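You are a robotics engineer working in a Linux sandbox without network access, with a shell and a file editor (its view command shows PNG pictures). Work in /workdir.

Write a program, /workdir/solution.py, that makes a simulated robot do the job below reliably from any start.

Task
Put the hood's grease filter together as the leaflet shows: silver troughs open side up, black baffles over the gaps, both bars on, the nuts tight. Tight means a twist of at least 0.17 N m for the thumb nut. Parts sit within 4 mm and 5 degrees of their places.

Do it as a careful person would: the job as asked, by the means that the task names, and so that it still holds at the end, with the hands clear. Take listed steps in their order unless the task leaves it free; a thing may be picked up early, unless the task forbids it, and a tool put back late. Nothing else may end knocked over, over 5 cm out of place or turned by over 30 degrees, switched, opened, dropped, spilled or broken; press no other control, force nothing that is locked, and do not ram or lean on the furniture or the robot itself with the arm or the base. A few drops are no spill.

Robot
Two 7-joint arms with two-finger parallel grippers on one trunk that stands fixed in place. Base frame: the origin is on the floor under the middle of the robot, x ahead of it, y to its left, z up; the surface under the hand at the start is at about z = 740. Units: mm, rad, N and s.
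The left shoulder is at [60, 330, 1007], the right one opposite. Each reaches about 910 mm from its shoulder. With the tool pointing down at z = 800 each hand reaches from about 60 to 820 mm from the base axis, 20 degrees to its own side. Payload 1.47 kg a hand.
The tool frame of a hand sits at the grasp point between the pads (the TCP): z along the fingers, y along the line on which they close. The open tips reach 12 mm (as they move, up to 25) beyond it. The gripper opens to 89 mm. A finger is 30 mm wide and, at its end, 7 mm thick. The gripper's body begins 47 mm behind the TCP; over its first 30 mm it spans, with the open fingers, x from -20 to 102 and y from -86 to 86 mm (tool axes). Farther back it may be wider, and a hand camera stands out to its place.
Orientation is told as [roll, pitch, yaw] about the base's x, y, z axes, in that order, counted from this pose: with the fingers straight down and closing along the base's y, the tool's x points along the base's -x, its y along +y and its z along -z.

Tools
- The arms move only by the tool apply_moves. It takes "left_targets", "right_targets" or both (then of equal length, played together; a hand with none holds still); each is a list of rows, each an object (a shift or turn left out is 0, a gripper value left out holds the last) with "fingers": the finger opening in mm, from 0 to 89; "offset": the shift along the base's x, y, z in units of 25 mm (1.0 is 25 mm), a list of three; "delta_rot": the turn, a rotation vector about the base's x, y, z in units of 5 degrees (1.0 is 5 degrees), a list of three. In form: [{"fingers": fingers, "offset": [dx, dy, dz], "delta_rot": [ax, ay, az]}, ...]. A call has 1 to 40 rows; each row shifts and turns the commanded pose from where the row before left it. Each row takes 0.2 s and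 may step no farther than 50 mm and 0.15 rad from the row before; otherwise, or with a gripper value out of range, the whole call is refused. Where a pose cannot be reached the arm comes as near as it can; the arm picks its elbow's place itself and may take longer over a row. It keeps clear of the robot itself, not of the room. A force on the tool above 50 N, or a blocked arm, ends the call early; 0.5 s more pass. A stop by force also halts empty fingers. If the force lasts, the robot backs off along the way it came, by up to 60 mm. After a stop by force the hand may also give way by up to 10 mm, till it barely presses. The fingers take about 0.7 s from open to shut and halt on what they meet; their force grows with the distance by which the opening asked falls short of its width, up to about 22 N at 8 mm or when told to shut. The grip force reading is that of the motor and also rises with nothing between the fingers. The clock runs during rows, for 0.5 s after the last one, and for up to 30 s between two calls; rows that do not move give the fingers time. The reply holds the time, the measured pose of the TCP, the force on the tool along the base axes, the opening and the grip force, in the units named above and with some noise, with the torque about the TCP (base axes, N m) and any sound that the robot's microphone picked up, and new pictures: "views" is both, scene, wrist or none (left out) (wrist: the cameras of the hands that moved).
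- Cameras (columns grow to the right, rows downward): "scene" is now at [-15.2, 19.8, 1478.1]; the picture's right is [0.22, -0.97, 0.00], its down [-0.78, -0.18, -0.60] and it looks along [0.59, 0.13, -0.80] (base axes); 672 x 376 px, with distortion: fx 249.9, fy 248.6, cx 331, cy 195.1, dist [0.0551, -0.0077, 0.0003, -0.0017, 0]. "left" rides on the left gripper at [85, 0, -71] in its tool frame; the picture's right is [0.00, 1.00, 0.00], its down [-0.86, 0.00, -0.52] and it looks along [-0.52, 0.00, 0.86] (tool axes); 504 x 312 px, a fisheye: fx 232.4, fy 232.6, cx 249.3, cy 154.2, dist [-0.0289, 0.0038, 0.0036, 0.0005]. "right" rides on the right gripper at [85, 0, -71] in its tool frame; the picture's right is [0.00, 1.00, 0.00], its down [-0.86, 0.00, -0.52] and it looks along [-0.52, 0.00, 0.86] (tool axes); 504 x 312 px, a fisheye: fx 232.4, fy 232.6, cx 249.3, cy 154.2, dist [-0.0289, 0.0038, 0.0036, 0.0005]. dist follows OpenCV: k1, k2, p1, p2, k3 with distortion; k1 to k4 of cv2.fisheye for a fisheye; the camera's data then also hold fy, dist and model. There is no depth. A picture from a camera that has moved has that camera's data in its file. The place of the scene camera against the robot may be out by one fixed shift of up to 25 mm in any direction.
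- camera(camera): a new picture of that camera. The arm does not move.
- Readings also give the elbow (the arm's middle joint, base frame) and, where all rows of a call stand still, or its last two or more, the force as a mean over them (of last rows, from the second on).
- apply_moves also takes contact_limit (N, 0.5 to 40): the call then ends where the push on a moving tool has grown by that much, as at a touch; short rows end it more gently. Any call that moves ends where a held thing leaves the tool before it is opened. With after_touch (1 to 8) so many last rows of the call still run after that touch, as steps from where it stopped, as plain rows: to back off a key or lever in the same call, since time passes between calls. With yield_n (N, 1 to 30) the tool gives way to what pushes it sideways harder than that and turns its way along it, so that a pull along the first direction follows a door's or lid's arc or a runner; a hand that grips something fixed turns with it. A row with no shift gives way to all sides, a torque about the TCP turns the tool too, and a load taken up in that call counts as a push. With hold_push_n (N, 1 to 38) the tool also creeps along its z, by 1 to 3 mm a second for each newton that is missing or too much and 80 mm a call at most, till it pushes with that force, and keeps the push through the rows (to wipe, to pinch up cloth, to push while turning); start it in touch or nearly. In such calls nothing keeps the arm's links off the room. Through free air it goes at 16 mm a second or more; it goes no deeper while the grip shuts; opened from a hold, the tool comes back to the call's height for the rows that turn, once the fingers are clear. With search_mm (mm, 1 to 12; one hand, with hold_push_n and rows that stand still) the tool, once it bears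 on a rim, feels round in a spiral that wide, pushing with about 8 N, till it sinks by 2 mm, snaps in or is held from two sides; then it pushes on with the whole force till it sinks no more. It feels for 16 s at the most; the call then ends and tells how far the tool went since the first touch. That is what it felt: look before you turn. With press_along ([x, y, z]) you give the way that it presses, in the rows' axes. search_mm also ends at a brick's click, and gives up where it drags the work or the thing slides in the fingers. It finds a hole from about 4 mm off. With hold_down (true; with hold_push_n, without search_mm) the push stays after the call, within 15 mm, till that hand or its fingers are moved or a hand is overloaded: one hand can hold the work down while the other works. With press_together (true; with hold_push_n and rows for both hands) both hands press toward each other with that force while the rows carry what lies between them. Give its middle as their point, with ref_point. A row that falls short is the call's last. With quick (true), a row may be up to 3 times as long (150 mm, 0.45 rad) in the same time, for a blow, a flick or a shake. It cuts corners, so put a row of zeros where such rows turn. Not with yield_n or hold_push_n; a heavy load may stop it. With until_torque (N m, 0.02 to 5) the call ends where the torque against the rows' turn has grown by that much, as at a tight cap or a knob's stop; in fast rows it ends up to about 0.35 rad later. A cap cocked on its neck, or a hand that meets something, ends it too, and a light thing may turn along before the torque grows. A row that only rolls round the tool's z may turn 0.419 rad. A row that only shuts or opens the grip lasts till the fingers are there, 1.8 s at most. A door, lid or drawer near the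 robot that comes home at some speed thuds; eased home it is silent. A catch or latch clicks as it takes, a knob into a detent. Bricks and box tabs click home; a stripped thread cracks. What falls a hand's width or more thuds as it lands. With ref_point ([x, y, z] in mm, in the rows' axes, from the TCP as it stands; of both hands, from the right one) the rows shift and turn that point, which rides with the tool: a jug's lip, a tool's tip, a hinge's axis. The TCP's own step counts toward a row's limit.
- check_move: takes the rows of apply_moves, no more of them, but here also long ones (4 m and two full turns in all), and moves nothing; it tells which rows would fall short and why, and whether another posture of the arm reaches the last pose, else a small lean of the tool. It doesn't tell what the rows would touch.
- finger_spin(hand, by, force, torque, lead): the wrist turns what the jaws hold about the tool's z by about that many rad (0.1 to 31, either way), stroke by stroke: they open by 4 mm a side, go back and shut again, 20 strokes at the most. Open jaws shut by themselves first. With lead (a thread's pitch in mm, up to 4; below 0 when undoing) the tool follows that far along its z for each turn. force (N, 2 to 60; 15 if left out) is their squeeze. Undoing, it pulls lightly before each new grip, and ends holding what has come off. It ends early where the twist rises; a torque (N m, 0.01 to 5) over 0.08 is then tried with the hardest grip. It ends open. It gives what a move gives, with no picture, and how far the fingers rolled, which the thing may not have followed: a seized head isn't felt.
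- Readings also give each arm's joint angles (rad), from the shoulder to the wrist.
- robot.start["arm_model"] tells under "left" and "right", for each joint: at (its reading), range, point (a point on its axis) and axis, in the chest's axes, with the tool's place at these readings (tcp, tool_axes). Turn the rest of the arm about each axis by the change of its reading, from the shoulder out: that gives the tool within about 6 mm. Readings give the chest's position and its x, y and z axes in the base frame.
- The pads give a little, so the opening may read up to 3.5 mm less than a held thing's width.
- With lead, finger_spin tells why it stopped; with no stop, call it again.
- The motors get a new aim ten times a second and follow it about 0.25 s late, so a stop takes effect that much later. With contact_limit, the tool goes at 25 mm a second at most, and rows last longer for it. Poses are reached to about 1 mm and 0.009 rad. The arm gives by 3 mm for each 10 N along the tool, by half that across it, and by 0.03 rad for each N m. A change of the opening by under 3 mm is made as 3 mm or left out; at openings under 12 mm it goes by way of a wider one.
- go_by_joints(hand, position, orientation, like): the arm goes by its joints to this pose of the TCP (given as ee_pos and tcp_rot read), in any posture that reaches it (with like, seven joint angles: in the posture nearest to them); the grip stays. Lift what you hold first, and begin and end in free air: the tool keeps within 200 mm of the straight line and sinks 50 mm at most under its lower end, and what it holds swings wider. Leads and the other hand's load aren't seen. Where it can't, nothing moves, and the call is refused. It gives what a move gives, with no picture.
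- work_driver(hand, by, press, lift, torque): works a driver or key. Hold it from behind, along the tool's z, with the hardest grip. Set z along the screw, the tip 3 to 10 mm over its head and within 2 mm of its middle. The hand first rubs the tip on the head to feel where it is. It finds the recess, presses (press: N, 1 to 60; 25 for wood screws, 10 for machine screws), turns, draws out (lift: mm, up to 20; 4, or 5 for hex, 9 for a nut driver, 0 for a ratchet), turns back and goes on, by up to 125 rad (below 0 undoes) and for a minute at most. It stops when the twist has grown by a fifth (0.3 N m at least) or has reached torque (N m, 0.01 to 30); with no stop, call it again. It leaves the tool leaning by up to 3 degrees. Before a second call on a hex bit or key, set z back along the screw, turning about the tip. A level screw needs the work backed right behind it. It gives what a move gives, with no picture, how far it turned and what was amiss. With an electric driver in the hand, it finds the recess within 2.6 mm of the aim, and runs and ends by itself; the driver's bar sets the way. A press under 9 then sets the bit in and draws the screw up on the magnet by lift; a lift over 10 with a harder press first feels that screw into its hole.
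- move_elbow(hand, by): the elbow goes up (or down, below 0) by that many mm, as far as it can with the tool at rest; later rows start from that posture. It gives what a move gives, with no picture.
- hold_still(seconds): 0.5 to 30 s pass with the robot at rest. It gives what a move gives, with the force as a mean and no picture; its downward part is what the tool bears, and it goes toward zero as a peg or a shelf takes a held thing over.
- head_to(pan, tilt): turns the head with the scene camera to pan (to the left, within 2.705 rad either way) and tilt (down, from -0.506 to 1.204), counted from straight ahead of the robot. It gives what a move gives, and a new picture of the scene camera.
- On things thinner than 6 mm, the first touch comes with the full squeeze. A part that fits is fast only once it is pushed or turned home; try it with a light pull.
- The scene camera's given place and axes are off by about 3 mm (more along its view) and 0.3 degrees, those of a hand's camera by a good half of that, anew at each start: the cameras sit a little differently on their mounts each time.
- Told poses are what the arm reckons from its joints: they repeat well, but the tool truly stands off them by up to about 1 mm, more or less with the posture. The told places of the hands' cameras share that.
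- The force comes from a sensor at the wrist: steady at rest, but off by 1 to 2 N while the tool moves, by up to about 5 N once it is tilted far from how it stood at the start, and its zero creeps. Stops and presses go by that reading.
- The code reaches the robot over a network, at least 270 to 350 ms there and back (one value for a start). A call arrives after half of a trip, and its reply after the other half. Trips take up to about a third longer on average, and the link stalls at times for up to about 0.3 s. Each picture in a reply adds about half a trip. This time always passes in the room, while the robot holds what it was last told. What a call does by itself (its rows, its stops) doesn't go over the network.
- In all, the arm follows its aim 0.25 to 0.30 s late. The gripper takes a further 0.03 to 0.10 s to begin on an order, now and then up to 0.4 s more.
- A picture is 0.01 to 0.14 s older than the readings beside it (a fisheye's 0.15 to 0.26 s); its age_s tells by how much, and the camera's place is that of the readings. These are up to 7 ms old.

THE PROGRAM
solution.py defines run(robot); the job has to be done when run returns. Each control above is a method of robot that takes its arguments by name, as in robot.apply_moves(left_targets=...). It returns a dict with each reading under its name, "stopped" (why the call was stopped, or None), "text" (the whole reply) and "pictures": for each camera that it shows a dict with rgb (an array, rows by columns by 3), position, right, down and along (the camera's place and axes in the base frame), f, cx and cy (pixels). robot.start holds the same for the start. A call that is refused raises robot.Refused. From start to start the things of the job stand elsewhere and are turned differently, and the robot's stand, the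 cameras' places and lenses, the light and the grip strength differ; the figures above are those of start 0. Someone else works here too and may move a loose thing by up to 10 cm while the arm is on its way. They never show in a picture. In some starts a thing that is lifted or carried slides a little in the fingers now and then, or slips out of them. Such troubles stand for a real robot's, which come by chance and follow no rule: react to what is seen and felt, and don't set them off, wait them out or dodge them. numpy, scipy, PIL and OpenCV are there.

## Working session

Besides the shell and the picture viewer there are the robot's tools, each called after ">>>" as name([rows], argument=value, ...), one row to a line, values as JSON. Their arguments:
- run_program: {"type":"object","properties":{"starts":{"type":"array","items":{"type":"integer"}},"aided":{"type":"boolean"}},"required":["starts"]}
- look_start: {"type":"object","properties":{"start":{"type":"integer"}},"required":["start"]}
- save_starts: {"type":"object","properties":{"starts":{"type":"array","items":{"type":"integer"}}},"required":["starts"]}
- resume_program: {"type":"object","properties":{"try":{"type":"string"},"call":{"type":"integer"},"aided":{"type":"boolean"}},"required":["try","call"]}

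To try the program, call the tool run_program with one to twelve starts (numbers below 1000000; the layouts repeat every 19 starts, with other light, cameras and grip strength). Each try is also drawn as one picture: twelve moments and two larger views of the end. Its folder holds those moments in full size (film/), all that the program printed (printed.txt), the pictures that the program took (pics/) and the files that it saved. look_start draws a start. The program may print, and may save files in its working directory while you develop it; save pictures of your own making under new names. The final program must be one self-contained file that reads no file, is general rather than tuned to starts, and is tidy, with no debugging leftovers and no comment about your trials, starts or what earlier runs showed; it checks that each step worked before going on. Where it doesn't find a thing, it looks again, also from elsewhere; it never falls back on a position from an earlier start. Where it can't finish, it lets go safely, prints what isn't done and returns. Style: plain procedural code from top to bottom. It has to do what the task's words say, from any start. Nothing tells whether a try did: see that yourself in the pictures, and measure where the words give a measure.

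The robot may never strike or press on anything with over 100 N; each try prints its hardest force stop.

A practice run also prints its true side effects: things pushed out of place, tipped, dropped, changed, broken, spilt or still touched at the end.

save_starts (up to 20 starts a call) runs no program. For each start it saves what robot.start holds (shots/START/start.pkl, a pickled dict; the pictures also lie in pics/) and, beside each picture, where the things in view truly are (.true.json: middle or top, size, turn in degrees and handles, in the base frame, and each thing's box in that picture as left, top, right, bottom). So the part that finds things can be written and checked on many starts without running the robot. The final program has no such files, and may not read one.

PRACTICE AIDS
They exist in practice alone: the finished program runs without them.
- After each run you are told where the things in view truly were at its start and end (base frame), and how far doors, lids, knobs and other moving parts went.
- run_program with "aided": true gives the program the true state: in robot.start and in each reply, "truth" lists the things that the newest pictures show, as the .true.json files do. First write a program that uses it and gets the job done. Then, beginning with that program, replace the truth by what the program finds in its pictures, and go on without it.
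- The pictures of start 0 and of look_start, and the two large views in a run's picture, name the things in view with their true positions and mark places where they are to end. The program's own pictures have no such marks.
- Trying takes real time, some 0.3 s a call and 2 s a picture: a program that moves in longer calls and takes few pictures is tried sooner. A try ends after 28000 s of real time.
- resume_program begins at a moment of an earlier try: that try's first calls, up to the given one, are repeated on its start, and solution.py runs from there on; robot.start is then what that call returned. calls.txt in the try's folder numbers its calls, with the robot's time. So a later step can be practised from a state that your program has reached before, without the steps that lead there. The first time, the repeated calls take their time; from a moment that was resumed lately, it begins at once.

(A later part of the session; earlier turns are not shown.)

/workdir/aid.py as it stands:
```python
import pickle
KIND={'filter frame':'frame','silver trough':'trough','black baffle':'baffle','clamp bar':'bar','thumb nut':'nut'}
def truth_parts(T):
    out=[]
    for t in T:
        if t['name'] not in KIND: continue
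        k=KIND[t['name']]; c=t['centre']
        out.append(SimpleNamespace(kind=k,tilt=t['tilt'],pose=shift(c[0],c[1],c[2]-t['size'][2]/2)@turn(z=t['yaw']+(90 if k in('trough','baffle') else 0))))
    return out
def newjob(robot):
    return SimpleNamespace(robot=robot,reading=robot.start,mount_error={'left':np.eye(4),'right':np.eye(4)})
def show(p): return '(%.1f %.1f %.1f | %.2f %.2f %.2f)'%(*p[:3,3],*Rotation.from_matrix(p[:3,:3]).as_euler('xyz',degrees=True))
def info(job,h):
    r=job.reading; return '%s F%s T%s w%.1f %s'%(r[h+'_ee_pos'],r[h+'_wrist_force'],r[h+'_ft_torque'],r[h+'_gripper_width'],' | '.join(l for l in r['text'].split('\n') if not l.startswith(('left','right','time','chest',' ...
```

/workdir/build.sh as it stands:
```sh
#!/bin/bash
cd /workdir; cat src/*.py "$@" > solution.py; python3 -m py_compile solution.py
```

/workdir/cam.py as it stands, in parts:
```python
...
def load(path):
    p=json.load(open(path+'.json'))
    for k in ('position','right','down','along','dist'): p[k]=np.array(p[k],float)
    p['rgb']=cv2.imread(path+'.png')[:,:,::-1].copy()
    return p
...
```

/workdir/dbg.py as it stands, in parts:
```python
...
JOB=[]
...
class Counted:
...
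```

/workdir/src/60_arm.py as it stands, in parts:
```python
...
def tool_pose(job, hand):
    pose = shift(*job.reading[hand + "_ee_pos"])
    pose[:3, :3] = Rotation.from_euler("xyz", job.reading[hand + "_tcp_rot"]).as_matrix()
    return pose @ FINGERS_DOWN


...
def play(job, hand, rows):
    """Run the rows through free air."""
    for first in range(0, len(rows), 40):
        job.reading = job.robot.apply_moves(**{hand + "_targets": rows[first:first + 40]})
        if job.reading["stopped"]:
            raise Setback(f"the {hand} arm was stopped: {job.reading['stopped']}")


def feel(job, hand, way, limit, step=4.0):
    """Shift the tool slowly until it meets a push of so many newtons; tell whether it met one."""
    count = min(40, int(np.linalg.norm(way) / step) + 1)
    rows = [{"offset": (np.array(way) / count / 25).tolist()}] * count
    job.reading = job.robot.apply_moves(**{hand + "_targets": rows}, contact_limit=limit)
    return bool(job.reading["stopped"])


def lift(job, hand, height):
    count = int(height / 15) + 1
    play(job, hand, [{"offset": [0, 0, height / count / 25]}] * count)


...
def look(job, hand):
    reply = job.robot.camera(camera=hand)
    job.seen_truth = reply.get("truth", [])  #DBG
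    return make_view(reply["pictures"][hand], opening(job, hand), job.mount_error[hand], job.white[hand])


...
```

View /workdir/tmp/m.png

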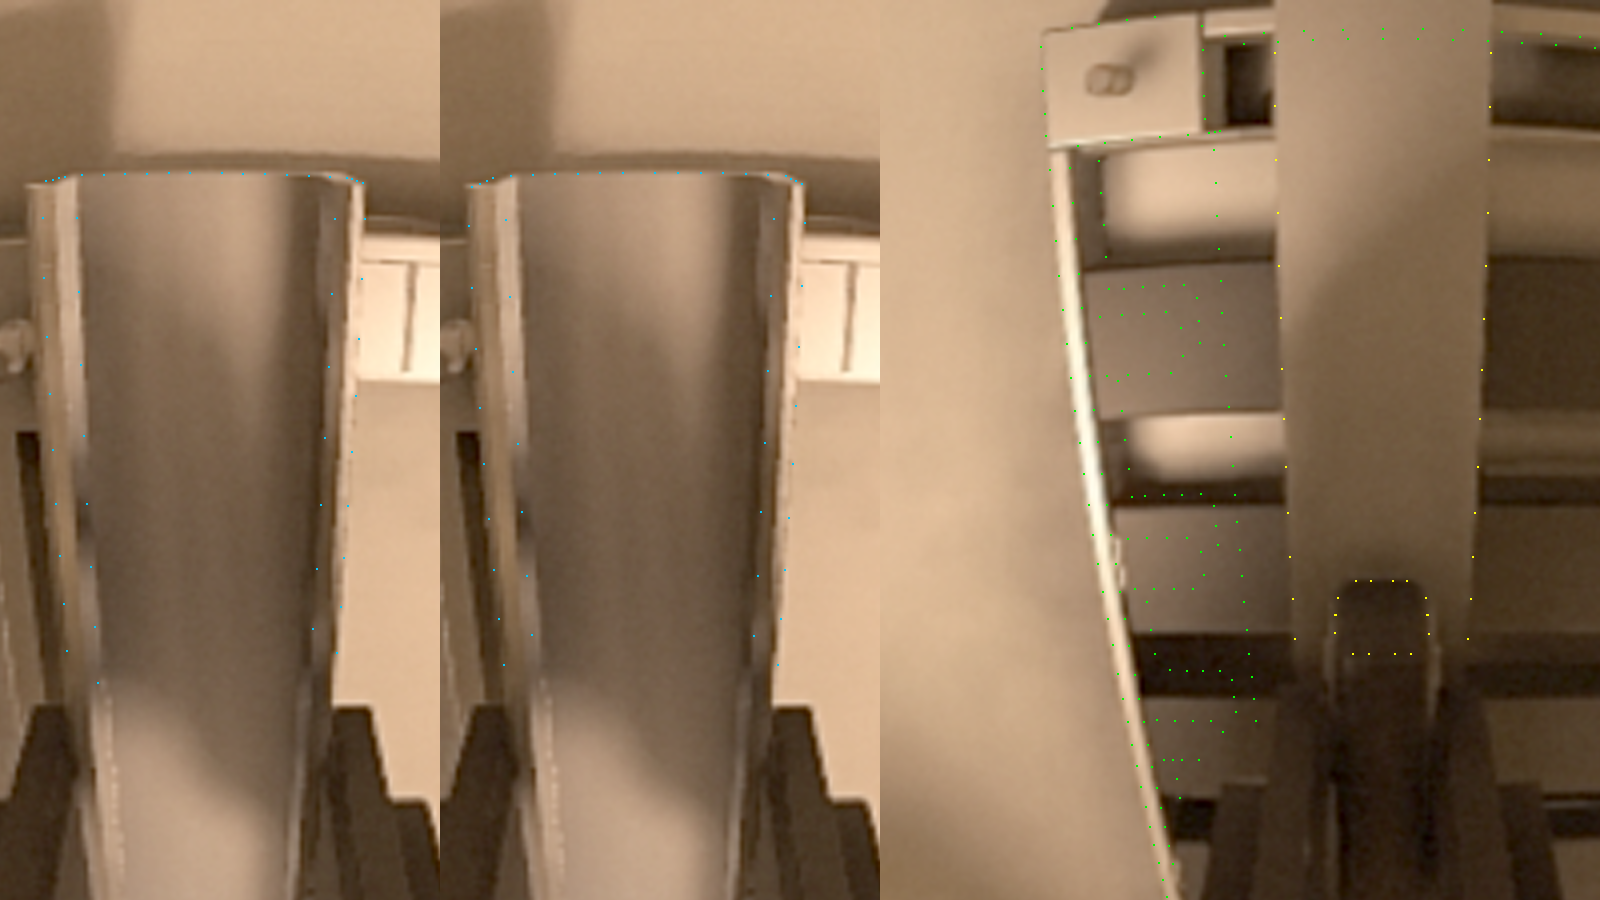

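```bash
cd /workdir && cat > exp10.py <<'E'
def run(robot):
    job=newjob(robot); job.white={'left':0,'right':0}; h='right'; job.hand=h; JOB.append(job); job.robot=Counted(robot)
    lift(job,h,30); rs=np.random.default_rng(1); R=[]
    v=look(job,h); R.append((np.zeros(3),tool_pose(job,h),v.tool,job.reading['right_joint angles']))
    for k in range(75):
        d=np.zeros(3) if k<8 else rs.normal(size=3)*0.7 if k<45 else np.r_[0,0,(-1)**k*8] 
        if k<60: play(job,h,[{'offset':(d/25).tolist()}])
        else: feel(job,h,d,3,step=1.5)
        v=look(job,h); R.append((d,tool_pose(job,h),v.tool,job.reading['right_joint angles']))
    pickle.dump(R,open('R.pkl','wb'))
E
./build.sh aid.py dbg.py exp10.py
```

```text
(no output)
```

>>> resume_program(try="019_start6", call=869)

```text
start 6: the program ran to its end; ended at 1266 s after 152 calls; force stops 0; side effects: filter bar1 is still touched; picture: runs/021_start6/film.png
truly, at the start (base frame, mm): filter frame middle [591.0, 38.0, 759.0], turned -91.0 degrees; silver trough middle [488.0, 308.0, 756.0], turned 3.0 degrees; silver trough middle [548.0, 311.0, 756.0], turned 3.0 degrees; silver trough middle [608.0, 314.0, 756.0], turned 3.0 degrees; silver trough middle [667.0, 317.0, 756.0], turned 3.0 degrees; silver trough middle [727.0, 320.0, 756.0], turned 3.0 degrees; black baffle middle [551.0, -235.0, 755.0], turned 5.0 degrees; black baffle middle [611.0, -230.0, 755.0], turned 5.0 degrees; black baffle middle [671.0, -225.0, 755.0], turned 5.0 degrees; black baffle middle [731.0, -221.0, 755.0], turned 5.0 degrees; clamp bar middle [606.0, 452.0, 759.0], turned 3.0 degrees; clamp bar middle [627.0, -367.0, 759.0], turned 5.0 degrees; thumb nut middle [460.0, -143.0, 755.0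], turned -66.0 degrees; thumb nut middle [460.0, -199.0, 755.0], turned -37.0 degrees; thumb nut middle [445.0, -270.0, 752.0], turned 92.0 degrees; thumb nut middle [456.0, -323.0, 751.0], turned 84.0 degrees
truly, at the end (base frame, mm): filter frame middle [591.0, 38.0, 759.0], turned -90.0 degrees; silver trough middle [593.0, 135.0, 752.0], turned 90.0 degrees; silver trough middle [591.0, 86.0, 752.0], turned 90.0 degrees; silver trough middle [591.0, 38.0, 752.0], turned 89.0 degrees; silver trough middle [591.0, -9.0, 752.0], turned 90.0 degrees; silver trough middle [591.0, -57.0, 752.0], turned 90.0 degrees; black baffle middle [591.0, -35.0, 757.0], turned -90.0 degrees; black baffle middle [591.0, 12.0, 757.0], turned -91.0 degrees; black baffle middle [592.0, 61.0, 757.0], turned -90.0 degrees; black baffle middle [592.0, 111.0, 757.0], turned -90.0 degrees; clamp bar middle [677.0, 37.0, 775.0], turned -90.0 degrees; clamp bar middle [506.0, 39.0, 814.0], turned 90.0 degrees; thumb nut middle [460.0, -143.0, 755.0], turned -66.0 degrees; thumb nut middle [460.0, -199.0, 755.0], turned -37.0 degrees; thumb nut middle [445.0, -270.0, 752.0], turned 92.0 degrees; thumb nut middle [456.0, -323.0, 751.0], turned 84.0 degrees
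```

```bash
cd /workdir && cat > t4.py <<'E'
import pickle,numpy as np,glob
np.set_printoptions(precision=2,suppress=True,linewidth=170)
R=pickle.load(open(sorted(glob.glob('runs/*/R.pkl'))[-1],'rb'))
d=np.array([r[0] for r in R]); rd=np.array([r[1][:3,3] for r in R]); vw=np.array([r[2][:3,3] for r in R]); cum=np.cumsum(d,0)
for name,s in (('still',slice(1,9)),('small',slice(9,46)),('vert',slice(46,61)),('feel',slice(61,76))):
    k=np.arange(len(R))[s]
    print(name,'from view',(vw[k]-vw[k-1]-d[k]).std(0),'from reading',(vw[k]-rd[k-1]-d[k]).std(0),'from commanded',(vw[k]-cum[k]).std(0),'rd-vw',(rd[k]-vw[k]).std(0),(rd[k]-vw[k]).mean(0))
print((vw-cum-vw[0])[::3].T)
print((vw-cum-vw[0])[44:].T)
E
python3 t4.py
```

```text
still from view [0.05 0.04 0.09] from reading [0.13 0.13 0.1 ] from commanded [0. 0. 0.] rd-vw [0. 0. 0.] [-0.31 -0.21 -0.55]
small from view [0.4  0.45 0.35] from reading [0.44 0.5  0.37] from commanded [0.33 0.38 0.29] rd-vw [0.17 0.2  0.25] [-0.39  0.16 -0.45]
vert from view [0.23 0.22 0.31] from reading [0.26 0.34 0.5 ] from commanded [0.17 0.15 0.21] rd-vw [0.24 0.24 0.33] [-0.48  0.17 -0.29]
feel from view [0.23 0.28 0.33] from reading [0.24 0.31 0.33] from commanded [0.22 0.21 0.21] rd-vw [0.16 0.11 0.24] [-0.38  0.16 -0.37]
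[[ 0.   -0.15 -0.15 -0.44 -0.4   0.24  0.17 -0.01  0.06 -0.41 -0.55 -0.32 -0.23 -0.15 -0.7  -0.58 -0.4  -0.31 -0.7  -0.7  -0.51 -0.5  -0.2  -0.39 -0.42 -1.  ]
 [ 0.   -0.13 -0.13  0.33  0.27  0.53 -0.12 -0.33  0.04 -0.12 -0.78 -0.7  -0.24 -0.29 -0.79 -0.15  0.03 -0.16 -0.25 -0.56 -0.24 -0.45 -0.27 -0.64 -0.35 -0.89]
 [ 0.   -0.27 -0.27 -0.83 -0.19 -0.05 -0.75 -0.19 -0.16 -0.69 -0.27 -0.78 -0.8  -0.93 -0.67 -0.7  -0.28 -0.69 -0.5  -1.19 -0.31 -0.5  -0.78 -0.71 -0.6  -0.95]]
[[-0.56 -0.58 -0.3  -0.41 -0.4  -0.49 -0.73 -0.31 -0.62 -0.91 -0.7  -0.41 -0.7  -0.7  -0.51 -0.46 -0.51 -0.52 -0.31 -0.5  -0.5  -0.47 -0.2  -0.1  -0.52 -0.39 -0.5
  -0.81 -0.42 -0.68 -0.7  -1.  ]
 [-0.53 -0.15 -0.36 -0.38  0.03 -0.34 -0.29 -0.16 -0.57 -0.44 -0.25 -0.35 -0.45 -0.56 -0.36 -0.44 -0.24 -0.25 -0.28 -0.45 -0.46 -0.65 -0.27 -0.47 -0.18 -0.64 -0.26
  -0.66 -0.35 -0.77 -0.67 -0.89]
 [ 0.02 -0.7  -0.69 -0.67 -0.28 -0.62 -0.76 -0.69 -0.68 -0.61 -0.5  -0.8  -0.5  -1.19 -0.59 -0.61 -0.31 -0.9  -0.67 -0.5  -0.69 -1.4  -0.78 -0.68 -0.67 -0.71 -0.69
  -0.99 -0.6  -0.78 -0.87 -0.95]]
```

```bash
cd /workdir && ls && cat build.sh ed.py dbg.py aid.py && wc -l src/* && cat src/10*.py src/20*.py
```

```text
__pycache__
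aid.py
an10.py
an11.py
an12.py
an13.py
an14.py
an15.py
an4.py
an8.py
an9.py
build.sh
calib_dims.py
cam.py
crop.py
dbg.py
dev.py
ed.py
exp1.py
exp10.py
exp2.py
exp3.py
exp4.py
exp5.py
exp6.py
exp7.py
exp8.py
exp9.py
lib0.py
list_truth.py
mont.py
pics
runs
shots
solution.py
src
start0
t1.py
t2.py
t3.py
t4.py
tmp
up.py
#!/bin/bash
cd /workdir; cat src/*.py "$@" > solution.py; python3 -m py_compile solution.py
def sub(f,a,b,n=1):
    f='/workdir/src/'+[x for x in __import__('os').listdir('/workdir/src') if x.startswith(str(f))][0] if isinstance(f,int) else f
    s=open(f).read(); assert a in s,(f,a); assert n==0 or s.count(a)==1,(f,a,s.count(a)); open(f,'w').write(s.replace(a,b))
LOG=open('log.txt','w',buffering=1) if not globals().get('OFFLINE') else None
JOB=[]
def dbg(*a):
    s=' '.join(str(x) for x in a)
    if LOG: LOG.write('%4d %5.0f %s\n'%(JOB[0].robot.n,JOB[0].reading['time'],s))
    else: print(s)
def err(job,kind,pose):
    T=[t for t in getattr(job,'seen_truth',[]) if KIND.get(t['name'])==kind]
    if not T: return ''
    c=carry(pose,(0,0,{'frame':19,'trough':8,'baffle':7,'bar':11,'nut':7.5}[kind]))
    t=min(T,key=lambda t:np.linalg.norm(c-t['centre']))
    return 'err%s t%d'%((c-t['centre']).round(1),t['tilt'])
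def dbg_stock(job,frames):
    dbg('stock frame',show(job.frame.pose),'%.2f'%job.frame.score,[round(m,2) for m,p in frames[:2]],'leaflet',job.leaflet.pose[:2,3].round(),'%.2f'%job.leaflet.score,len(job.boards))
    for k in PLACES: dbg('   ',k,' '.join('(%d,%d,%d|%.2f)'%(*p.pose[:3,3],p.score) for p in job.loose if p.kind==k))
class Counted:
    def __init__(s,r): s.r=r; s.n=0; s.start=r.start; s.Refused=r.Refused
    def __getattr__(s,k):
        def f(**kw):
            s.n+=1; return getattr(s.r,k)(**kw)
        return f
def dbg_start(job):
    JOB.append(job); job.robot=Counted(job.robot)
def dbg_setback(job,attempt):
    import sys
    dbg('SETBACK',sys.exc_info()[1],'|',info(job,job.hand or 'left'))
    dbg('   truth',[(KIND[t['name']],t['centre'],t['yaw'],t['tilt']) for t in getattr(job,'seen_truth',[]) if t['name'] in KIND and job.hand and np.hypot(*(np.array(t['centre'])-job.reading[job.hand+'_ee_pos'])[:2])<90])
    if attempt>=MAXSET: raise SystemExit
MAXSET=3
import pickle
KIND={'filter frame':'frame','silver trough':'trough','black baffle':'baffle','clamp bar':'bar','thumb nut':'nut'}
def truth_parts(T):
    out=[]
    for t in T:
        if t['name'] not in KIND: continue
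        k=KIND[t['name']]; c=t['centre']
        out.append(SimpleNamespace(kind=k,tilt=t['tilt'],pose=shift(c[0],c[1],c[2]-t['size'][2]/2)@turn(z=t['yaw']+(90 if k in('trough','baffle') else 0))))
    return out
def newjob(robot):
    return SimpleNamespace(robot=robot,reading=robot.start,mount_error={'left':np.eye(4),'right':np.eye(4)})
def show(p): return '(%.1f %.1f %.1f | %.2f %.2f %.2f)'%(*p[:3,3],*Rotation.from_matrix(p[:3,:3]).as_euler('xyz',degrees=True))
def info(job,h):
    r=job.reading; return '%s F%s T%s w%.1f %s'%(r[h+'_ee_pos'],r[h+'_wrist_force'],r[h+'_ft_torque'],r[h+'_gripper_width'],' | '.join(l for l in r['text'].split('\n') if not l.startswith(('left','right','time','chest','head'))))
   79 src/10_base.py
  153 src/20_models.py
   66 src/30_pictures.py
  112 src/40_fit.py
  185 src/50_search.py
  174 src/60_arm.py
  174 src/70_know.py
  175 src/80_grip.py
  238 src/90_job.py
 1356 total
"""Assemble the grease filter: five troughs, four baffles, two clamp bars, four thumb nuts.

Lengths are in mm and poses are 4x4 matrices in the base frame. A part's own frame has its
origin in the middle of its underside, x along its length and z up.
"""
from itertools import islice
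from types import SimpleNamespace

import cv2
import numpy as np
from scipy import fft
from scipy.spatial.transform import Rotation

TABLE = 740.0
BOARD = 8.0
EASY_REACH, FULL_REACH = 630, 641
SIDE = {"left": 1, "right": -1}
OTHER = {"left": "right", "right": "left"}
UP = np.array([0.0, 0.0, 1.0])
FINGERS_DOWN = np.diag([-1.0, 1.0, -1.0, 1.0])
SIGNS = ((1, 1), (1, -1), (-1, 1), (-1, -1))


class Setback(Exception):
    """A step went wrong."""


# ---------------------------------------------------------------- poses

def shift(x=0.0, y=0.0, z=0.0):
    pose = np.eye(4)
    pose[:3, 3] = x, y, z
    return pose


def turn(x=0.0, y=0.0, z=0.0):
    """The turn by a rotation vector given in degrees."""
    pose = np.eye(4)
    pose[:3, :3] = Rotation.from_rotvec([x, y, z], degrees=True).as_matrix()
    return pose


def nudge(six):
    return shift(*six[:3]) @ turn(*six[3:])


def inverse(pose):
    return np.linalg.inv(pose)


def carry(pose, points):
    return np.asarray(points, float) @ pose[:3, :3].T + pose[:3, 3]


def turn_of(pose):
    return Rotation.from_matrix(pose[:3, :3]).as_rotvec(degrees=True)


def yaw_of(pose):
    return np.degrees(np.arctan2(pose[1, 0], pose[0, 0]))


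def tilt_of(pose):
    return np.degrees(np.arccos(np.clip(pose[2, 2], -1, 1)))


def level(pose, z=TABLE):
    return shift(pose[0, 3], pose[1, 3], z) @ turn(z=yaw_of(pose))


def unit(vectors):
    return vectors / (np.linalg.norm(vectors, axis=-1, keepdims=True) + 1e-12)


def apart(a, b):
    """The level distance between two poses."""
    return float(np.linalg.norm(a[:2, 3] - b[:2, 3]))


# ---------------------------------------------------------------- shapes of the parts

def line(start, end, spacing=5.0):
    """Points on a straight edge, each with its direction."""
    start, end = np.array(start, float), np.array(end, float)
    length = np.linalg.norm(end - start)
    count = max(2, round(length / spacing))
    along = 0.5 + ((np.arange(count) + 0.5) / count - 0.5) * (1 - 1 / length)
    return np.hstack([start + along[:, None] * (end - start), np.tile((end - start) / length, (count, 1))])


def ring(x, y, z, radius, count):
    angle = (np.arange(count) + 0.25) * 2 * np.pi / count
    c, s, zero = np.cos(angle), np.sin(angle), np.zeros(count)
    return np.stack([x + radius * c, y + radius * s, z + zero, -s, c, zero], 1)


def shape(size, edges, boxes):
    """A part that is symmetric in x and y, from the edges and solid boxes of one quarter."""
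    edges, boxes = np.vstack(edges), np.array(boxes, float)
    mirrored = [np.sort(boxes * (a, b, 1), axis=1) for a, b in SIGNS]
    for k, (a, b) in enumerate(SIGNS):
        for axis, sign in enumerate((a, b)):
            middle = boxes[:, 0, axis] == 0
            mirrored[k][middle, :, axis] = boxes[middle, 1, axis][:, None] * (-1, 1)
    return SimpleNamespace(size=np.array(size, float), boxes=np.unique(np.vstack(mirrored), axis=0),
                           edges=np.vstack([edges * (a, b, 1, a, b, 1) for a, b in SIGNS]))


def frame_shape():
    rim, block, ledge, tooth = 23, 24, 3.9, 22
    edges = [line((0, y, z), (112, y, z), 7) for y, z in ((100, rim), (96, rim), (96, ledge), (72, ledge), (100, 0))]
    edges += [line((x, 0, z), (x, 70, z), 7) for x, z in ((135, rim), (130.3, rim), (130.3, 0), (135, 0))]
    edges += [line((112, y, block), (135, y, block)) for y in (70, 100)]
    edges += [line((x, 70, z), (x, 97, z)) for x, z in ((112, block), (135, block), (112, ledge))]
    edges += [line((x, y, ledge), (x, y, block), 7) for x, y in ((112, 70), (135, 100))]
    boxes = [((0, 96, 0), (135, 100, rim)), ((130.3, 0, 0), (135, 100, rim)),
             ((112, 70, 0), (135, 100, block)), ((0, 72, 0), (135, 100, ledge)), ((121, 82.5, 0), (126, 87.5, 38))]
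    for x in (24, 72):
        for half, z in ((6.1, tooth), (8, ledge)):
            edges += [line((x + s * half, 77.1, z), (x + s * half, 95.5, z)) for s in (1, -1)]
            edges += [line((x - half, 77.1, z), (x + half, 77.1, z))]
        boxes += [((x - 6.1, 77.1, 0), (x + 6.1, 95.5, tooth)), ((x - 8, 77.1, 0), (x + 8, 95.5, 14))]
    return shape((270, 200, 24), edges, boxes)


def channel_shape(half, height, web):
    """A U of thin sheet whose web starts at the given height."""
    sheet = 1.0
    inner = half - sheet
    edges = [line((0, half, z), (95, half, z), 6) for z in (0, height)]
    edges += [line((95, half, 0), (95, half, height), 4), line((95, 0, web + sheet), (95, half, web + sheet), 2.5)]
    if web == 0:
        edges += [line((0, inner, sheet), (95, inner, sheet), 9)]
    return shape((190, 2 * half, height), edges,
                 [((0, inner, 0), (95, half, height)), ((0, 0, web), (95, half, web + sheet))])


def bar_shape():
    edges = [line((0, 11.1, 5), (131, 11.1, 5), 6), line((134, 0, 5), (134, 9, 5), 2.5), ring(123.5, 0, 5, 3.15, 5),
             line((0, 11.1, 0), (131, 11.1, 0), 12), line((0, 5.4, 20.6), (28, 5.4, 20.6), 6),
             line((0, 5.8, 5), (28, 5.8, 5), 6), line((29.7, 0, 5), (29.7, 4.5, 5), 2),
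             line((29.2, 0, 20.6), (29.2, 4.5, 20.6), 2), line((29.3, 5.3, 6), (29.3, 5.3, 19), 4)]
    return shape((268, 22, 22), edges, [((0, 0, 0), (134, 11.1, 5)), ((0, 0, 0), (29.2, 5.3, 20.6))])


SHAPES = {"frame": frame_shape(), "trough": channel_shape(15, 16, 0), "baffle": channel_shape(15.5, 14, 13),
          "bar": bar_shape(), "nut": shape((25, 25, 15), [ring(0, 0, 15, 12.5, 4)],
                                            [((0, 0, 0), (x, y, 15)) for x, y in ((12.4, 5), (9.5, 9.5), (5, 12.4))])}
NUT_MIDDLE = 9.4
BODY = np.vstack([np.mgrid[-20:102:5j, -86:86:7j, -90:-47:2j].reshape(3, -1).T,
                  ring(0, 0, -170, 70, 12)[:, :3], ring(0, 0, -247, 80, 12)[:, :3]])
PLACES = {"trough": [shift(x, 0, 4) @ turn(z=90) for x in (-96, -48, 0, 48, 96)],
          "baffle": [shift(x, 0, 10) @ turn(z=90) for x in (-72, -24, 24, 72)],
          "bar": [shift(0, y, 24) for y in (-85, 85)],
          "nut": [shift(123.5 * a, 85 * b, 29) for a, b in SIGNS]}


def thing(kind, pose, score=1.0, boxes=None):
    """Something on the table, with the boxes that it fills in its own frame."""
    return SimpleNamespace(kind=kind, pose=pose, score=score, flat=False,
                           boxes=SHAPES[kind].boxes if boxes is None else np.array(boxes))


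def blocked(points, eye, boxes):
    """Which points are hidden from the eye by one of the boxes."""
    way = eye - points
    way = np.where(np.abs(way) < 1e-9, 1e-9, way)[:, None]
    a, b = (boxes[:, 0] + 0.05 - points[:, None]) / way, (boxes[:, 1] - 0.05 - points[:, None]) / way
    enter, leave = np.minimum(a, b).max(2), np.maximum(a, b).min(2)
    return ((enter < leave) & (leave > 0) & (enter < 1)).any(1)


def nut_edges(eye):
    """The outline of a nut and the mouth of its hole, as they show from the eye."""
    bearing = np.arctan2(eye[1], eye[0])
    edges = [ring(0, 0, 15 if eye[2] > 7 else 0, 2.9, 10)] if abs(eye[2] - 7) > 0.2 * np.linalg.norm(eye) else []
    for radius, low, high, count in ((12.4, 5, 13.8, 28), (7.2, 0, 5, 12)):
        for z, facing in ((low, eye[2] < low), (high, eye[2] > high)):
            rim = ring(0, 0, z, radius, count)
            edges.append(rim[facing | (rim[:, :2] @ eye[:2] > radius ** 2)])
        spread = np.arccos(min(1.0, radius / (np.hypot(*eye[:2]) + 1e-9)))
        for angle in (bearing + spread, bearing - spread) if spread > 0.8 else ():
            x, y = radius * np.cos(angle), radius * np.sin(angle)
            edges.append(line((x, y, low), (x, y, high), 2))
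    edges = np.vstack(edges)
    steps = edges[:, None, :3] + unit(eye - edges[:, :3])[:, None] * np.arange(1, 30, 1.5)[:, None]
    inside = (np.hypot(steps[..., 0], steps[..., 1]) < 12.1) & (np.abs(steps[..., 2] - NUT_MIDDLE) < 4.3)
    return edges[~inside.any(1)]


def edges_from(kind, eye):
    if kind == "nut":
        return nut_edges(eye)
    model = SHAPES[kind]
    return model.edges[~blocked(model.edges[:, :3], eye, model.boxes)]


def fingertip(opening):
    """How far the fingertips reach beyond the tool's grasp point."""
    return float(np.interp(opening, (0, 10, 20, 30, 38, 45, 60, 75, 89),
                           (24.4, 25, 25.4, 25.2, 24.6, 23.6, 21.1, 17.4, 12.4)))


def finger_hulls(opening):
    """Corner points, in the tool's frame, of the convex pieces of both fingers."""
    y, z = opening / 2, fingertip(opening)
    pieces = ((15, ((y, z), (y + 7, z), (y, z - 15), (y + 7, z - 15))),
              (15, ((y, z - 15), (y + 12.5, z - 15), (y, z - 52), (y + 14, z - 52))),
              (12, ((y + 2, z - 48), (y + 17, z - 44), (y + 41, z - 72), (y + 2, z - 72))))
    return [np.array([(x, side * v, w) for x in (-half, half) for v, w in outline])
            for side in (1, -1) for half, outline in pieces]


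def gripper_points(opening):
    """Points on the fingers, the body and the wrist, in the tool's frame."""
    y, z = opening / 2, fingertip(opening)
    outline = [(y + out, z - back) for back in (0, 4, 8, 12) for out in (0, 3.5, 7)]
    outline += [(y + out, z - back) for back in (15, 20, 26, 34, 44) for out in (0, 13)] + [(y + 17, z - 44), (y + 30, z - 60)]
    fingers = [(x, side * v, w) for x in np.linspace(-15, 15, 7) for v, w in outline for side in (1, -1)]
    return np.vstack([fingers, BODY])


def clearance(points, things, least=20.0):
    """The least distance from the points to any of the things, counted up to the given one."""
    for other in things:
        local = carry(inverse(other.pose), points)
        local = local[((local > other.boxes.min((0, 1)) - least) & (local < other.boxes.max((0, 1)) + least)).all(1), None]
        outside = np.maximum(np.maximum(other.boxes[:, 0] - local, local - other.boxes[:, 1]), 0)
        least = np.linalg.norm(outside, axis=2).min(initial=least)
    return least
```

```bash
cd /workdir && cat src/30*.py src/40*.py src/50*.py
```

```text
# ---------------------------------------------------------------- pictures of the hand cameras

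MOUNT = shift(85, 0, -71) @ turn(y=-31.1) @ turn(z=90)


def pixels(view, points):
    """Fisheye projection of points in the camera's frame."""
    x, y, z = np.moveaxis(points, -1, 0)
    radius = np.hypot(x, y) + 1e-9
    angle = np.arctan2(radius, z)
    k, a2 = view.dist, np.minimum(angle, 1.4) ** 2
    scale = angle * (1 + a2 * (k[0] + a2 * (k[1] + a2 * (k[2] + a2 * k[3])))) / radius
    return np.stack([x * scale, y * scale], -1) * view.focal + view.centre


def project(view, points):
    return pixels(view, carry(inverse(view.camera), points))


def sample(image, places, mode=cv2.INTER_LINEAR):
    places = places.astype(np.float32)
    return cv2.remap(image, places[..., 0], places[..., 1], mode, borderMode=cv2.BORDER_REPLICATE)


def in_sight(view, places):
    return sample(view.open, places[None], cv2.INTER_NEAREST)[0] > 0


def make_view(picture, opening, mount_error, white=0.0):
    """A picture with its camera's pose, its tool's pose and the mask of what the gripper leaves open."""
    told = np.eye(4)
    told[:3] = np.stack([picture[key] for key in ("right", "down", "along", "position")], 1)
    told[:3, :3] = Rotation.from_matrix(told[:3, :3]).as_matrix()
    rgb = np.asarray(picture["rgb"])
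    view = SimpleNamespace(told=told, camera=told @ mount_error, tool=told @ inverse(MOUNT), dist=picture["dist"],
                           focal=np.array([picture["f"], picture["fy"]]), centre=np.array([picture["cx"], picture["cy"]]),
                           log=cv2.GaussianBlur(np.log(rgb.astype(np.float32) + 20), (0, 0), 0.6) - white)
    view.rgb = rgb  #DBG
    height, width = rgb.shape[:2]
    rows, columns = np.mgrid[:height, :width]
    shut = (np.hypot(columns - width / 2, rows - height / 2) > width / 2 - 4) | (rows > height - 20)
    shut = shut.astype(np.uint8)
    shut[[0, -1]] = shut[:, [0, -1]] = 1
    for hull in finger_hulls(opening):
        outline = pixels(view, carry(inverse(MOUNT @ mount_error), hull))
        cv2.fillConvexPoly(shut, cv2.convexHull(np.round(outline).astype(np.int32)), 1)
    view.open = 1 - cv2.dilate(shut, np.ones((7, 7), np.uint8))
    return view


def white_of(views):
    """The camera's colour cast, from the bright and least coloured parts of its pictures."""
    shades = np.vstack([view.log[view.open > 0][::20] for view in views])
    shades = shades[shades[:, 0] > np.median(shades[:, 0])]
    shades = shades - shades[:, 1:2]
    return np.median(shades[shades[:, 0] <= np.median(shades[:, 0])], 0)


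def wood_of(log):
    return log[..., 0] - log[..., 1]


def brass_of(log):
    return log[..., 1] - log[..., 2] - 1.6 * wood_of(log)


# ---------------------------------------------------------------- fitting a shape to the edges in pictures

def visible_edges(view, kind, pose, others):
    """The part's edge points that this view shows, and where in the picture."""
    edges = edges_from(kind, (inverse(pose) @ view.camera)[:3, 3])
    points = carry(pose, edges[:, :3])
    places = project(view, points)
    keep = in_sight(view, places)
    for other in others:
        if keep.any() and apart(other.pose, pose) < 300:
            local = inverse(other.pose)
            keep[keep] = ~blocked(carry(local, points[keep]), (local @ view.camera)[:3, 3], other.boxes)
    return edges[keep], places[keep]


def edge_profiles(view, kind, pose, others, reach):
    """Across each visible edge point: the picture's edges nearby, and how the point moves with the pose."""
    edges, places = visible_edges(view, kind, pose, others)
    if len(edges) < 4:
        return None
    points = edges[:, :3]
    to_camera = inverse(view.camera) @ pose
    slopes = np.stack([pixels(view, carry(to_camera, points + step)) - places for step in 0.1 * np.eye(3)], -1) / 0.1
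    along = unit(np.einsum("nij,nj->ni", slopes, edges[:, 3:]))
    across = along[:, ::-1] * (1, -1)
    pull = np.einsum("ni,nij->nj", across, slopes)
    steps = np.arange(-reach - 1, reach + 1.1, 0.5)
    strip = sum(sample(view.log, places[:, None] + steps[:, None] * across[:, None] + k * along[:, None],
                       cv2.INTER_CUBIC) for k in (-1.5, 0, 1.5)) / 3
    contrast = np.sqrt(((strip[:, 2:] - strip[:, :-2]) ** 2).mean(2))
    before, middle, after = contrast[:, :-2], contrast[:, 1:-1], contrast[:, 2:]
    peak = (middle > before) & (middle >= after)
    offset = steps[2:-2] + peak * 0.25 * (before - after) / np.minimum(before - 2 * middle + after, -1e-9)
    return SimpleNamespace(offset=offset, strength=peak * middle ** 2 / (middle ** 2 + 0.04 ** 2),
                           motion=np.hstack([pull, np.radians(np.cross(points, pull))]))


def all_profiles(views, kind, pose, others, reach):
    found = [p for p in (edge_profiles(view, kind, pose, others, reach) for view in views) if p]
    return SimpleNamespace(**{key: np.vstack([vars(p)[key] for p in found]) for key in vars(found[0])}) if found else None


def attraction(profiles, moved, blur):
    """For each edge point: how far off the picture's edge lies, its weight, and how well they agree."""
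    miss = profiles.offset - moved[:, None]
    match = profiles.strength * np.exp(-miss ** 2 / (2 * blur ** 2))
    total = match.sum(1)
    return (match * miss).sum(1) / (total + 1e-9), total / (total + 0.15), match.max(1)


def best_jump(profiles, freedom, reach):
    """The change of pose, among many tried, that lays the most edge points on edges."""
    blur = np.exp(-np.arange(-8, 9) ** 2 / (2 * 2.6 ** 2)).astype(np.float32)
    table = cv2.filter2D(profiles.strength.astype(np.float32), -1, blur[None], borderType=cv2.BORDER_CONSTANT)
    table = np.pad(np.minimum(table, 1), ((0, 0), (1, 1)), constant_values=0.15)
    random = np.random.default_rng(0)
    rows = np.arange(0, len(table), 1 + len(table) // 500)
    best = np.zeros((1, 6))
    for spread in (1.0, 0.5, 0.25, 0.12):
        tries = np.vstack([best, np.repeat(best, 800 // len(best), 0) + random.normal(size=(800, 6)) * freedom * spread])
        columns = np.clip(np.round(2 * (tries @ profiles.motion[rows].T + reach) + 1), 0, table.shape[1] - 1)
        merit = table[rows, columns.astype(int)].mean(1) - 0.003 * ((tries / freedom) ** 2).sum(1)
        best = tries[np.argsort(-merit)[:8]]
    return best[0]


def fit(kind, pose, views, freedom, others=(), reach=10):
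    """The pose near the given one that matches the pictures best, with the share of edges that agree.

    freedom gives the expected error along and about the part's own axes (mm, degrees)."""
    freedom = np.maximum(np.array(freedom, float), 1e-4)
    profiles = all_profiles(views, kind, pose, others, reach)
    if profiles is None:
        return pose, 0.0
    change = best_jump(profiles, freedom, reach)
    for blurs in ((1.6, 1.6, 1.2, 1.2), (1.0, 1.0, 0.8, 0.8)):
        profiles = all_profiles(views, kind, pose @ nudge(change), others, 4)
        if profiles is None:
            return pose, 0.0
        step = np.zeros(6)
        for blur in blurs:
            miss, weight, _ = attraction(profiles, profiles.motion @ step, blur)
            weighted = profiles.motion.T * weight * min(1.0, 60 / len(weight))
            step += np.linalg.solve(weighted @ profiles.motion + np.diag(freedom ** -2),
                                    weighted @ miss - (change + step) / freedom ** 2)
        change = change + step
    return pose @ nudge(change), float(attraction(profiles, profiles.motion @ step, 1.0)[2].mean())


def calibrate(views, frame):
    """How the camera sits on its mount, from views of the frame with the wrist turned differently."""
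    freedom = np.array([5, 5, 0.1, 0.05, 0.05, 2] + [2.5, 2.5, 3] + [0.17] * 3)
    seen = [fit("frame", frame, [view], (4, 4, 3, 0, 0, 0.7), reach=14)[0] for view in views]
    matrix = np.vstack([np.hstack([frame[:3, :2], -view.told[:3, :3]]) for view in views])
    first = np.linalg.lstsq(matrix, np.hstack([(pose - frame)[:3, 3] for pose in seen]), rcond=None)[0]
    change = np.r_[first[:2], 0, 0, 0, np.median([yaw_of(inverse(frame) @ pose) for pose in seen]), first[2:], 0, 0, 0]
    for blur in (2, 1.5, 1.2, 1, 1, 0.8):
        pose = frame @ nudge(change[:6])
        matrix, pull = np.diag(freedom ** -2), -change / freedom ** 2
        for view in views:
            view.camera = view.told @ nudge(change[6:])
            profiles = edge_profiles(view, "frame", pose, (), 5)
            local = inverse(pose) @ view.camera
            as_frame = [local @ nudge(-0.01 * step) @ inverse(local) for step in np.eye(6)]
            as_frame = np.array([np.r_[m[:3, 3], turn_of(m)] / 0.01 for m in as_frame])
            motion = np.hstack([profiles.motion, profiles.motion @ as_frame.T])
            miss, weight, _ = attraction(profiles, np.zeros(len(motion)), blur)
            matrix += 0.2 * (motion.T * weight) @ motion
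            pull += 0.2 * (motion.T * weight) @ miss
        change += np.linalg.solve(matrix, pull)
    return nudge(change[6:]), frame @ nudge(change[:6])

# ---------------------------------------------------------------- searching pictures for the parts

CELL = 2.0


def grid_of(x_range, y_range):
    return np.dstack(np.meshgrid(np.arange(*x_range, CELL), np.arange(*y_range, CELL), indexing="ij"))


def overhead(views, grid, z):
    """The views laid onto a level plane: colour, and edges as complex numbers of twice their direction."""
    points = np.dstack([grid, np.full(grid.shape[:2], z)])
    edges, colour, total = 0, 0, 1e-6
    for view in views:
        places, distance = project(view, points), np.linalg.norm(points - view.camera[:3, 3], axis=2)
        weight = sample(view.open, places, cv2.INTER_NEAREST) * (250 * (view.camera[2, 3] - z) / distance ** 2) ** 2
        image = sample(view.log, places)
        along = cv2.Sobel(image, -1, 1, 0, scale=0.25) - 1j * cv2.Sobel(image, -1, 0, 1, scale=0.25)
        edges = edges + weight * (along ** 2).mean(2) / ((abs(along) ** 2).mean(2) + 0.06 ** 2)
        colour, total = colour + weight[..., None] * image, total + weight
    return SimpleNamespace(grid=grid, z=z, edges=edges / (total + 0.03), seen=total > 0.03, log=colour / total[..., None])


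def peaks(merit, spacing, least, count):
    """The cells of the best local maxima."""
    merit = merit.astype(np.float32)
    cells = np.argwhere((merit >= cv2.dilate(merit, np.ones((spacing, spacing), np.uint8))) & (merit > least))
    return sorted(map(tuple, cells), key=lambda cell: -merit[cell])[:count]


def sweep(maps, kind, height, count):
    """The poses at which the part's edges of this height lie best on the edges of the maps."""
    edges = SHAPES[kind].edges
    edges = edges[(np.abs(edges[:, 2] - height) < 1.5) & (edges[:, 5] == 0)]
    rows, columns = maps[0].edges.shape
    size = [fft.next_fast_len(n + 90) for n in (rows, columns)]
    spectra = [fft.fft2(cv2.GaussianBlur(m.edges.real, (0, 0), 0.7) + 1j * cv2.GaussianBlur(m.edges.imag, (0, 0), 0.7),
                        size).astype(np.complex64) for m in maps]
    best, choice = np.zeros((rows, columns)), np.zeros((rows, columns, 2))
    for yaw in np.arange(0, 180, 2.0):
        spin = np.exp(1j * np.radians(yaw))
        points = (edges[:, 0] + 1j * edges[:, 1]) * spin / CELL
        stencil = np.zeros(size, np.complex64)
        np.add.at(stencil, (np.round(points.real).astype(int), np.round(points.imag).astype(int)),
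                  ((edges[:, 3] + 1j * edges[:, 4]) * spin) ** 2 / len(edges))
        stencil = fft.fft2(stencil).conj()
        for plane, spectrum in zip(maps, spectra):
            merit = fft.ifft2(spectrum * stencil).real[:rows, :columns]
            choice[merit > best] = yaw, plane.z - height
            best = np.maximum(best, merit)
    return [(best[cell], shift(*maps[0].grid[cell], choice[cell][1]) @ turn(z=choice[cell][0]))
            for cell in peaks(best, 9, 0.15, count)]


def nearest(views, pose, count):
    return sorted(views, key=lambda view: apart(view.camera, pose))[:count]


def colours(views, pose, points):
    """The logarithms of red, green and blue at those points of a part that the views show."""
    found = []
    for view in views:
        places = project(view, carry(pose, points))
        found.append(sample(view.log, places[None])[0][in_sight(view, places)])
    return np.vstack(found)


def finish(views, kind, pose):
    """How far a long part's surface looks like wood, and how bright it is against its surroundings."""
    length, width, height = SHAPES[kind].size / 2
    top = {"trough": 7, "baffle": 14, "bar": 5}[kind]
    start = 40 if kind == "bar" else 0
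    inside = colours(views, pose, np.vstack([line((a * start, 5 * b, top), (a * (length - 18), 5 * b, top))[:, :3]
                                             for a, b in SIGNS]))
    around = colours(views, pose, np.vstack([line((0, b * (width + 15), 0), (a * length, b * (width + 15), 0))[:, :3]
                                             for a, b in SIGNS]))
    if min(len(inside), len(around)) < 10:
        return 1.0, 0.0
    return np.percentile(wood_of(inside), 75), np.median(inside[:, 0]) - np.percentile(around[:, 0], 70)


def footprint(part, margin=0.0):
    """The outline of a part from above."""
    length, width, height = SHAPES[part.kind].size
    corners = carry(part.pose, [(a * (length / 2 + margin), b * (width / 2 + margin), z)
                                for a, b in SIGNS for z in (0, height)])
    return cv2.convexHull(corners[:, :2].astype(np.float32))


def overlap(a, b, margin=0.0):
    return cv2.intersectConvexConvex(footprint(a, margin), footprint(b))[0] > 0


def identify(views, pose, freedom, others=()):
    """The trough or baffle near this pose: the black one shows its back and the silver one its inside."""
    fits = {kind: fit(kind, pose, views, freedom, others) for kind in ("trough", "baffle")}
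    form = max(fits, key=lambda kind: fits[kind][1])
    wood, brightness = finish(views, form, fits[form][0])
    kind = "trough" if brightness + 2 * (fits["trough"][1] - fits["baffle"][1]) > -0.7 else "baffle"
    return thing(kind, fits[kind][0], fits[kind][1] * (wood < 0.12))


def long_parts(views, maps):
    """Everything in the maps that may be a trough, a baffle or a bar."""
    found = []
    for merit, pose in sweep(maps[1:], "baffle", 14, 60):
        part = identify(nearest(views, pose, 4), pose, (5, 2, 4, 6, 1.5, 1))
        part.score += merit - 0.6
        found.append(part)
    for merit, pose in sweep(maps[:-1], "bar", 5, 12):
        near = nearest(views, pose, 4)
        pose, score = fit("bar", pose, near, (5, 2, 4, 2, 1, 1))
        found.append(thing("bar", pose, (score + merit - 0.6) * (finish(near, "bar", pose)[0] < 0.12)))
    return found


def brass_spots(maps):
    """Everything in the maps that may be a nut."""
    brass = np.array([cv2.blur(brass_of(m.log) * m.seen, (7, 7)) for m in maps])
    return [thing("nut", shift(*maps[0].grid[cell], maps[brass[(..., *cell)].argmax()].z - NUT_MIDDLE),
                  min(3 * brass.max(0)[cell], 0.9)) for cell in peaks(brass.max(0), 11, 0.1, 25)]


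def nut_middle(views, guess):
    """The point near the guess at which all views show a disc of brass, and how full that disc is."""
    points = np.stack(np.meshgrid(*[np.arange(-15.0, 16)] * 3), -1).reshape(31, -1, 3) + guess
    total = 0
    for view in views:
        radius = view.focal[0] * 11.5 / np.linalg.norm(view.camera[:3, 3] - guess)
        half = int(radius) + 1
        disc = (np.hypot(*np.mgrid[-half:half + 1, -half:half + 1]) < radius).astype(np.float32)
        brass = np.clip(brass_of(view.log) / 0.15, 0, 1) * view.open
        total = total + sample(cv2.filter2D(brass, -1, disc / disc.sum()), project(view, points))
    weight = np.maximum(total - 0.93 * total.max(), 1e-9)
    return (points * weight[..., None]).sum((0, 1)) / weight.sum(), total.max() / len(views)


def fit_nut(views, middle):
    """The pose of a nut that may stand, lean or lie in any direction."""
    starts = [shift(*middle) @ turn(z=360 * k / count) @ turn(y=tilt) @ shift(z=-NUT_MIDDLE)
              for tilt, count in ((0, 1), (25, 6), (48, 10), (90, 14), (140, 6), (180, 1)) for k in range(count)]
    pose = max((fit("nut", start, views, (1, 1, 1, 12, 12, 0), reach=7) for start in starts), key=lambda result: result[1])[0]
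    return fit("nut", pose, views, (1, 1, 1, 4, 4, 0), reach=5)[0]


def find_leaflet(views):
    """The leaflet leans back behind the work; it stands where the views agree on its print."""
    across = np.arange(-450, 550, 3.0)
    sheet = np.concatenate(np.meshgrid(0.0, across, np.arange(0, 240, 3.0)), 1).transpose(0, 2, 1)
    best = (0.0, shift(1100, 0, TABLE))
    for x in range(700, 1000, 5):
        prints, masks = [], []
        for view in views:
            places = project(view, carry(shift(x, 0, TABLE) @ turn(y=30), sheet))
            grey = sample(view.log, places).mean(2)
            masks.append(cv2.erode(sample(view.open, places, cv2.INTER_NEAREST), np.ones((7, 7))))
            prints.append((cv2.GaussianBlur(grey, (0, 0), 1) - cv2.GaussianBlur(grey, (0, 0), 4)) * masks[-1])
        power = np.square(prints).sum(0)
        shared, whole = (np.convolve(a.sum(1), np.ones(140), "same")
                         for a in (np.sum(prints, 0) ** 2 - power, power * (np.sum(masks, 0) - 1.0)))
        top = shared > 0.99 * shared.max()
        if shared.max() > best[0] * whole[top].mean():
            best = shared.max() / whole[top].mean(), shift(x, across[top].mean(), TABLE)
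    return thing("leaflet", best[1] @ turn(y=30), best[0], [((-3, -225, -20), (300, 225, 330))])


def find_boards(ground):
    """The wooden boards on which the parts lie."""
    wood = ((wood_of(ground.log) > 0.15) & (brass_of(ground.log) < 0.08) & ground.seen).astype(np.uint8)
    for operation, size in ((cv2.MORPH_OPEN, 3), (cv2.MORPH_CLOSE, 25), (cv2.MORPH_OPEN, 61)):
        wood = cv2.morphologyEx(wood, operation, cv2.getStructuringElement(cv2.MORPH_ELLIPSE, (size, size)))
    boards = []
    for outline in cv2.findContours(wood, cv2.RETR_EXTERNAL, cv2.CHAIN_APPROX_NONE)[0]:
        middle, (length, width), yaw = cv2.minAreaRect(ground.grid[outline[:, 0, 1], outline[:, 0, 0]].astype(np.float32))
        boards.append(thing("board", shift(*middle, TABLE) @ turn(z=yaw),
                            boxes=[((-length / 2, -width / 2, 0), (length / 2, width / 2, BOARD))]))
    return boards


def bare_spots(ground, margin):
    """The points of the map around which the table top is plain."""
    plain = ground.seen & (np.abs(wood_of(ground.log)) < 0.12) & (cv2.blur(np.abs(ground.edges), (3, 3)) < 0.28)
    return cv2.distanceTransform(np.pad(plain, 1).astype(np.uint8), cv2.DIST_L2, 5)[1:-1, 1:-1] * CELL > margin
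```

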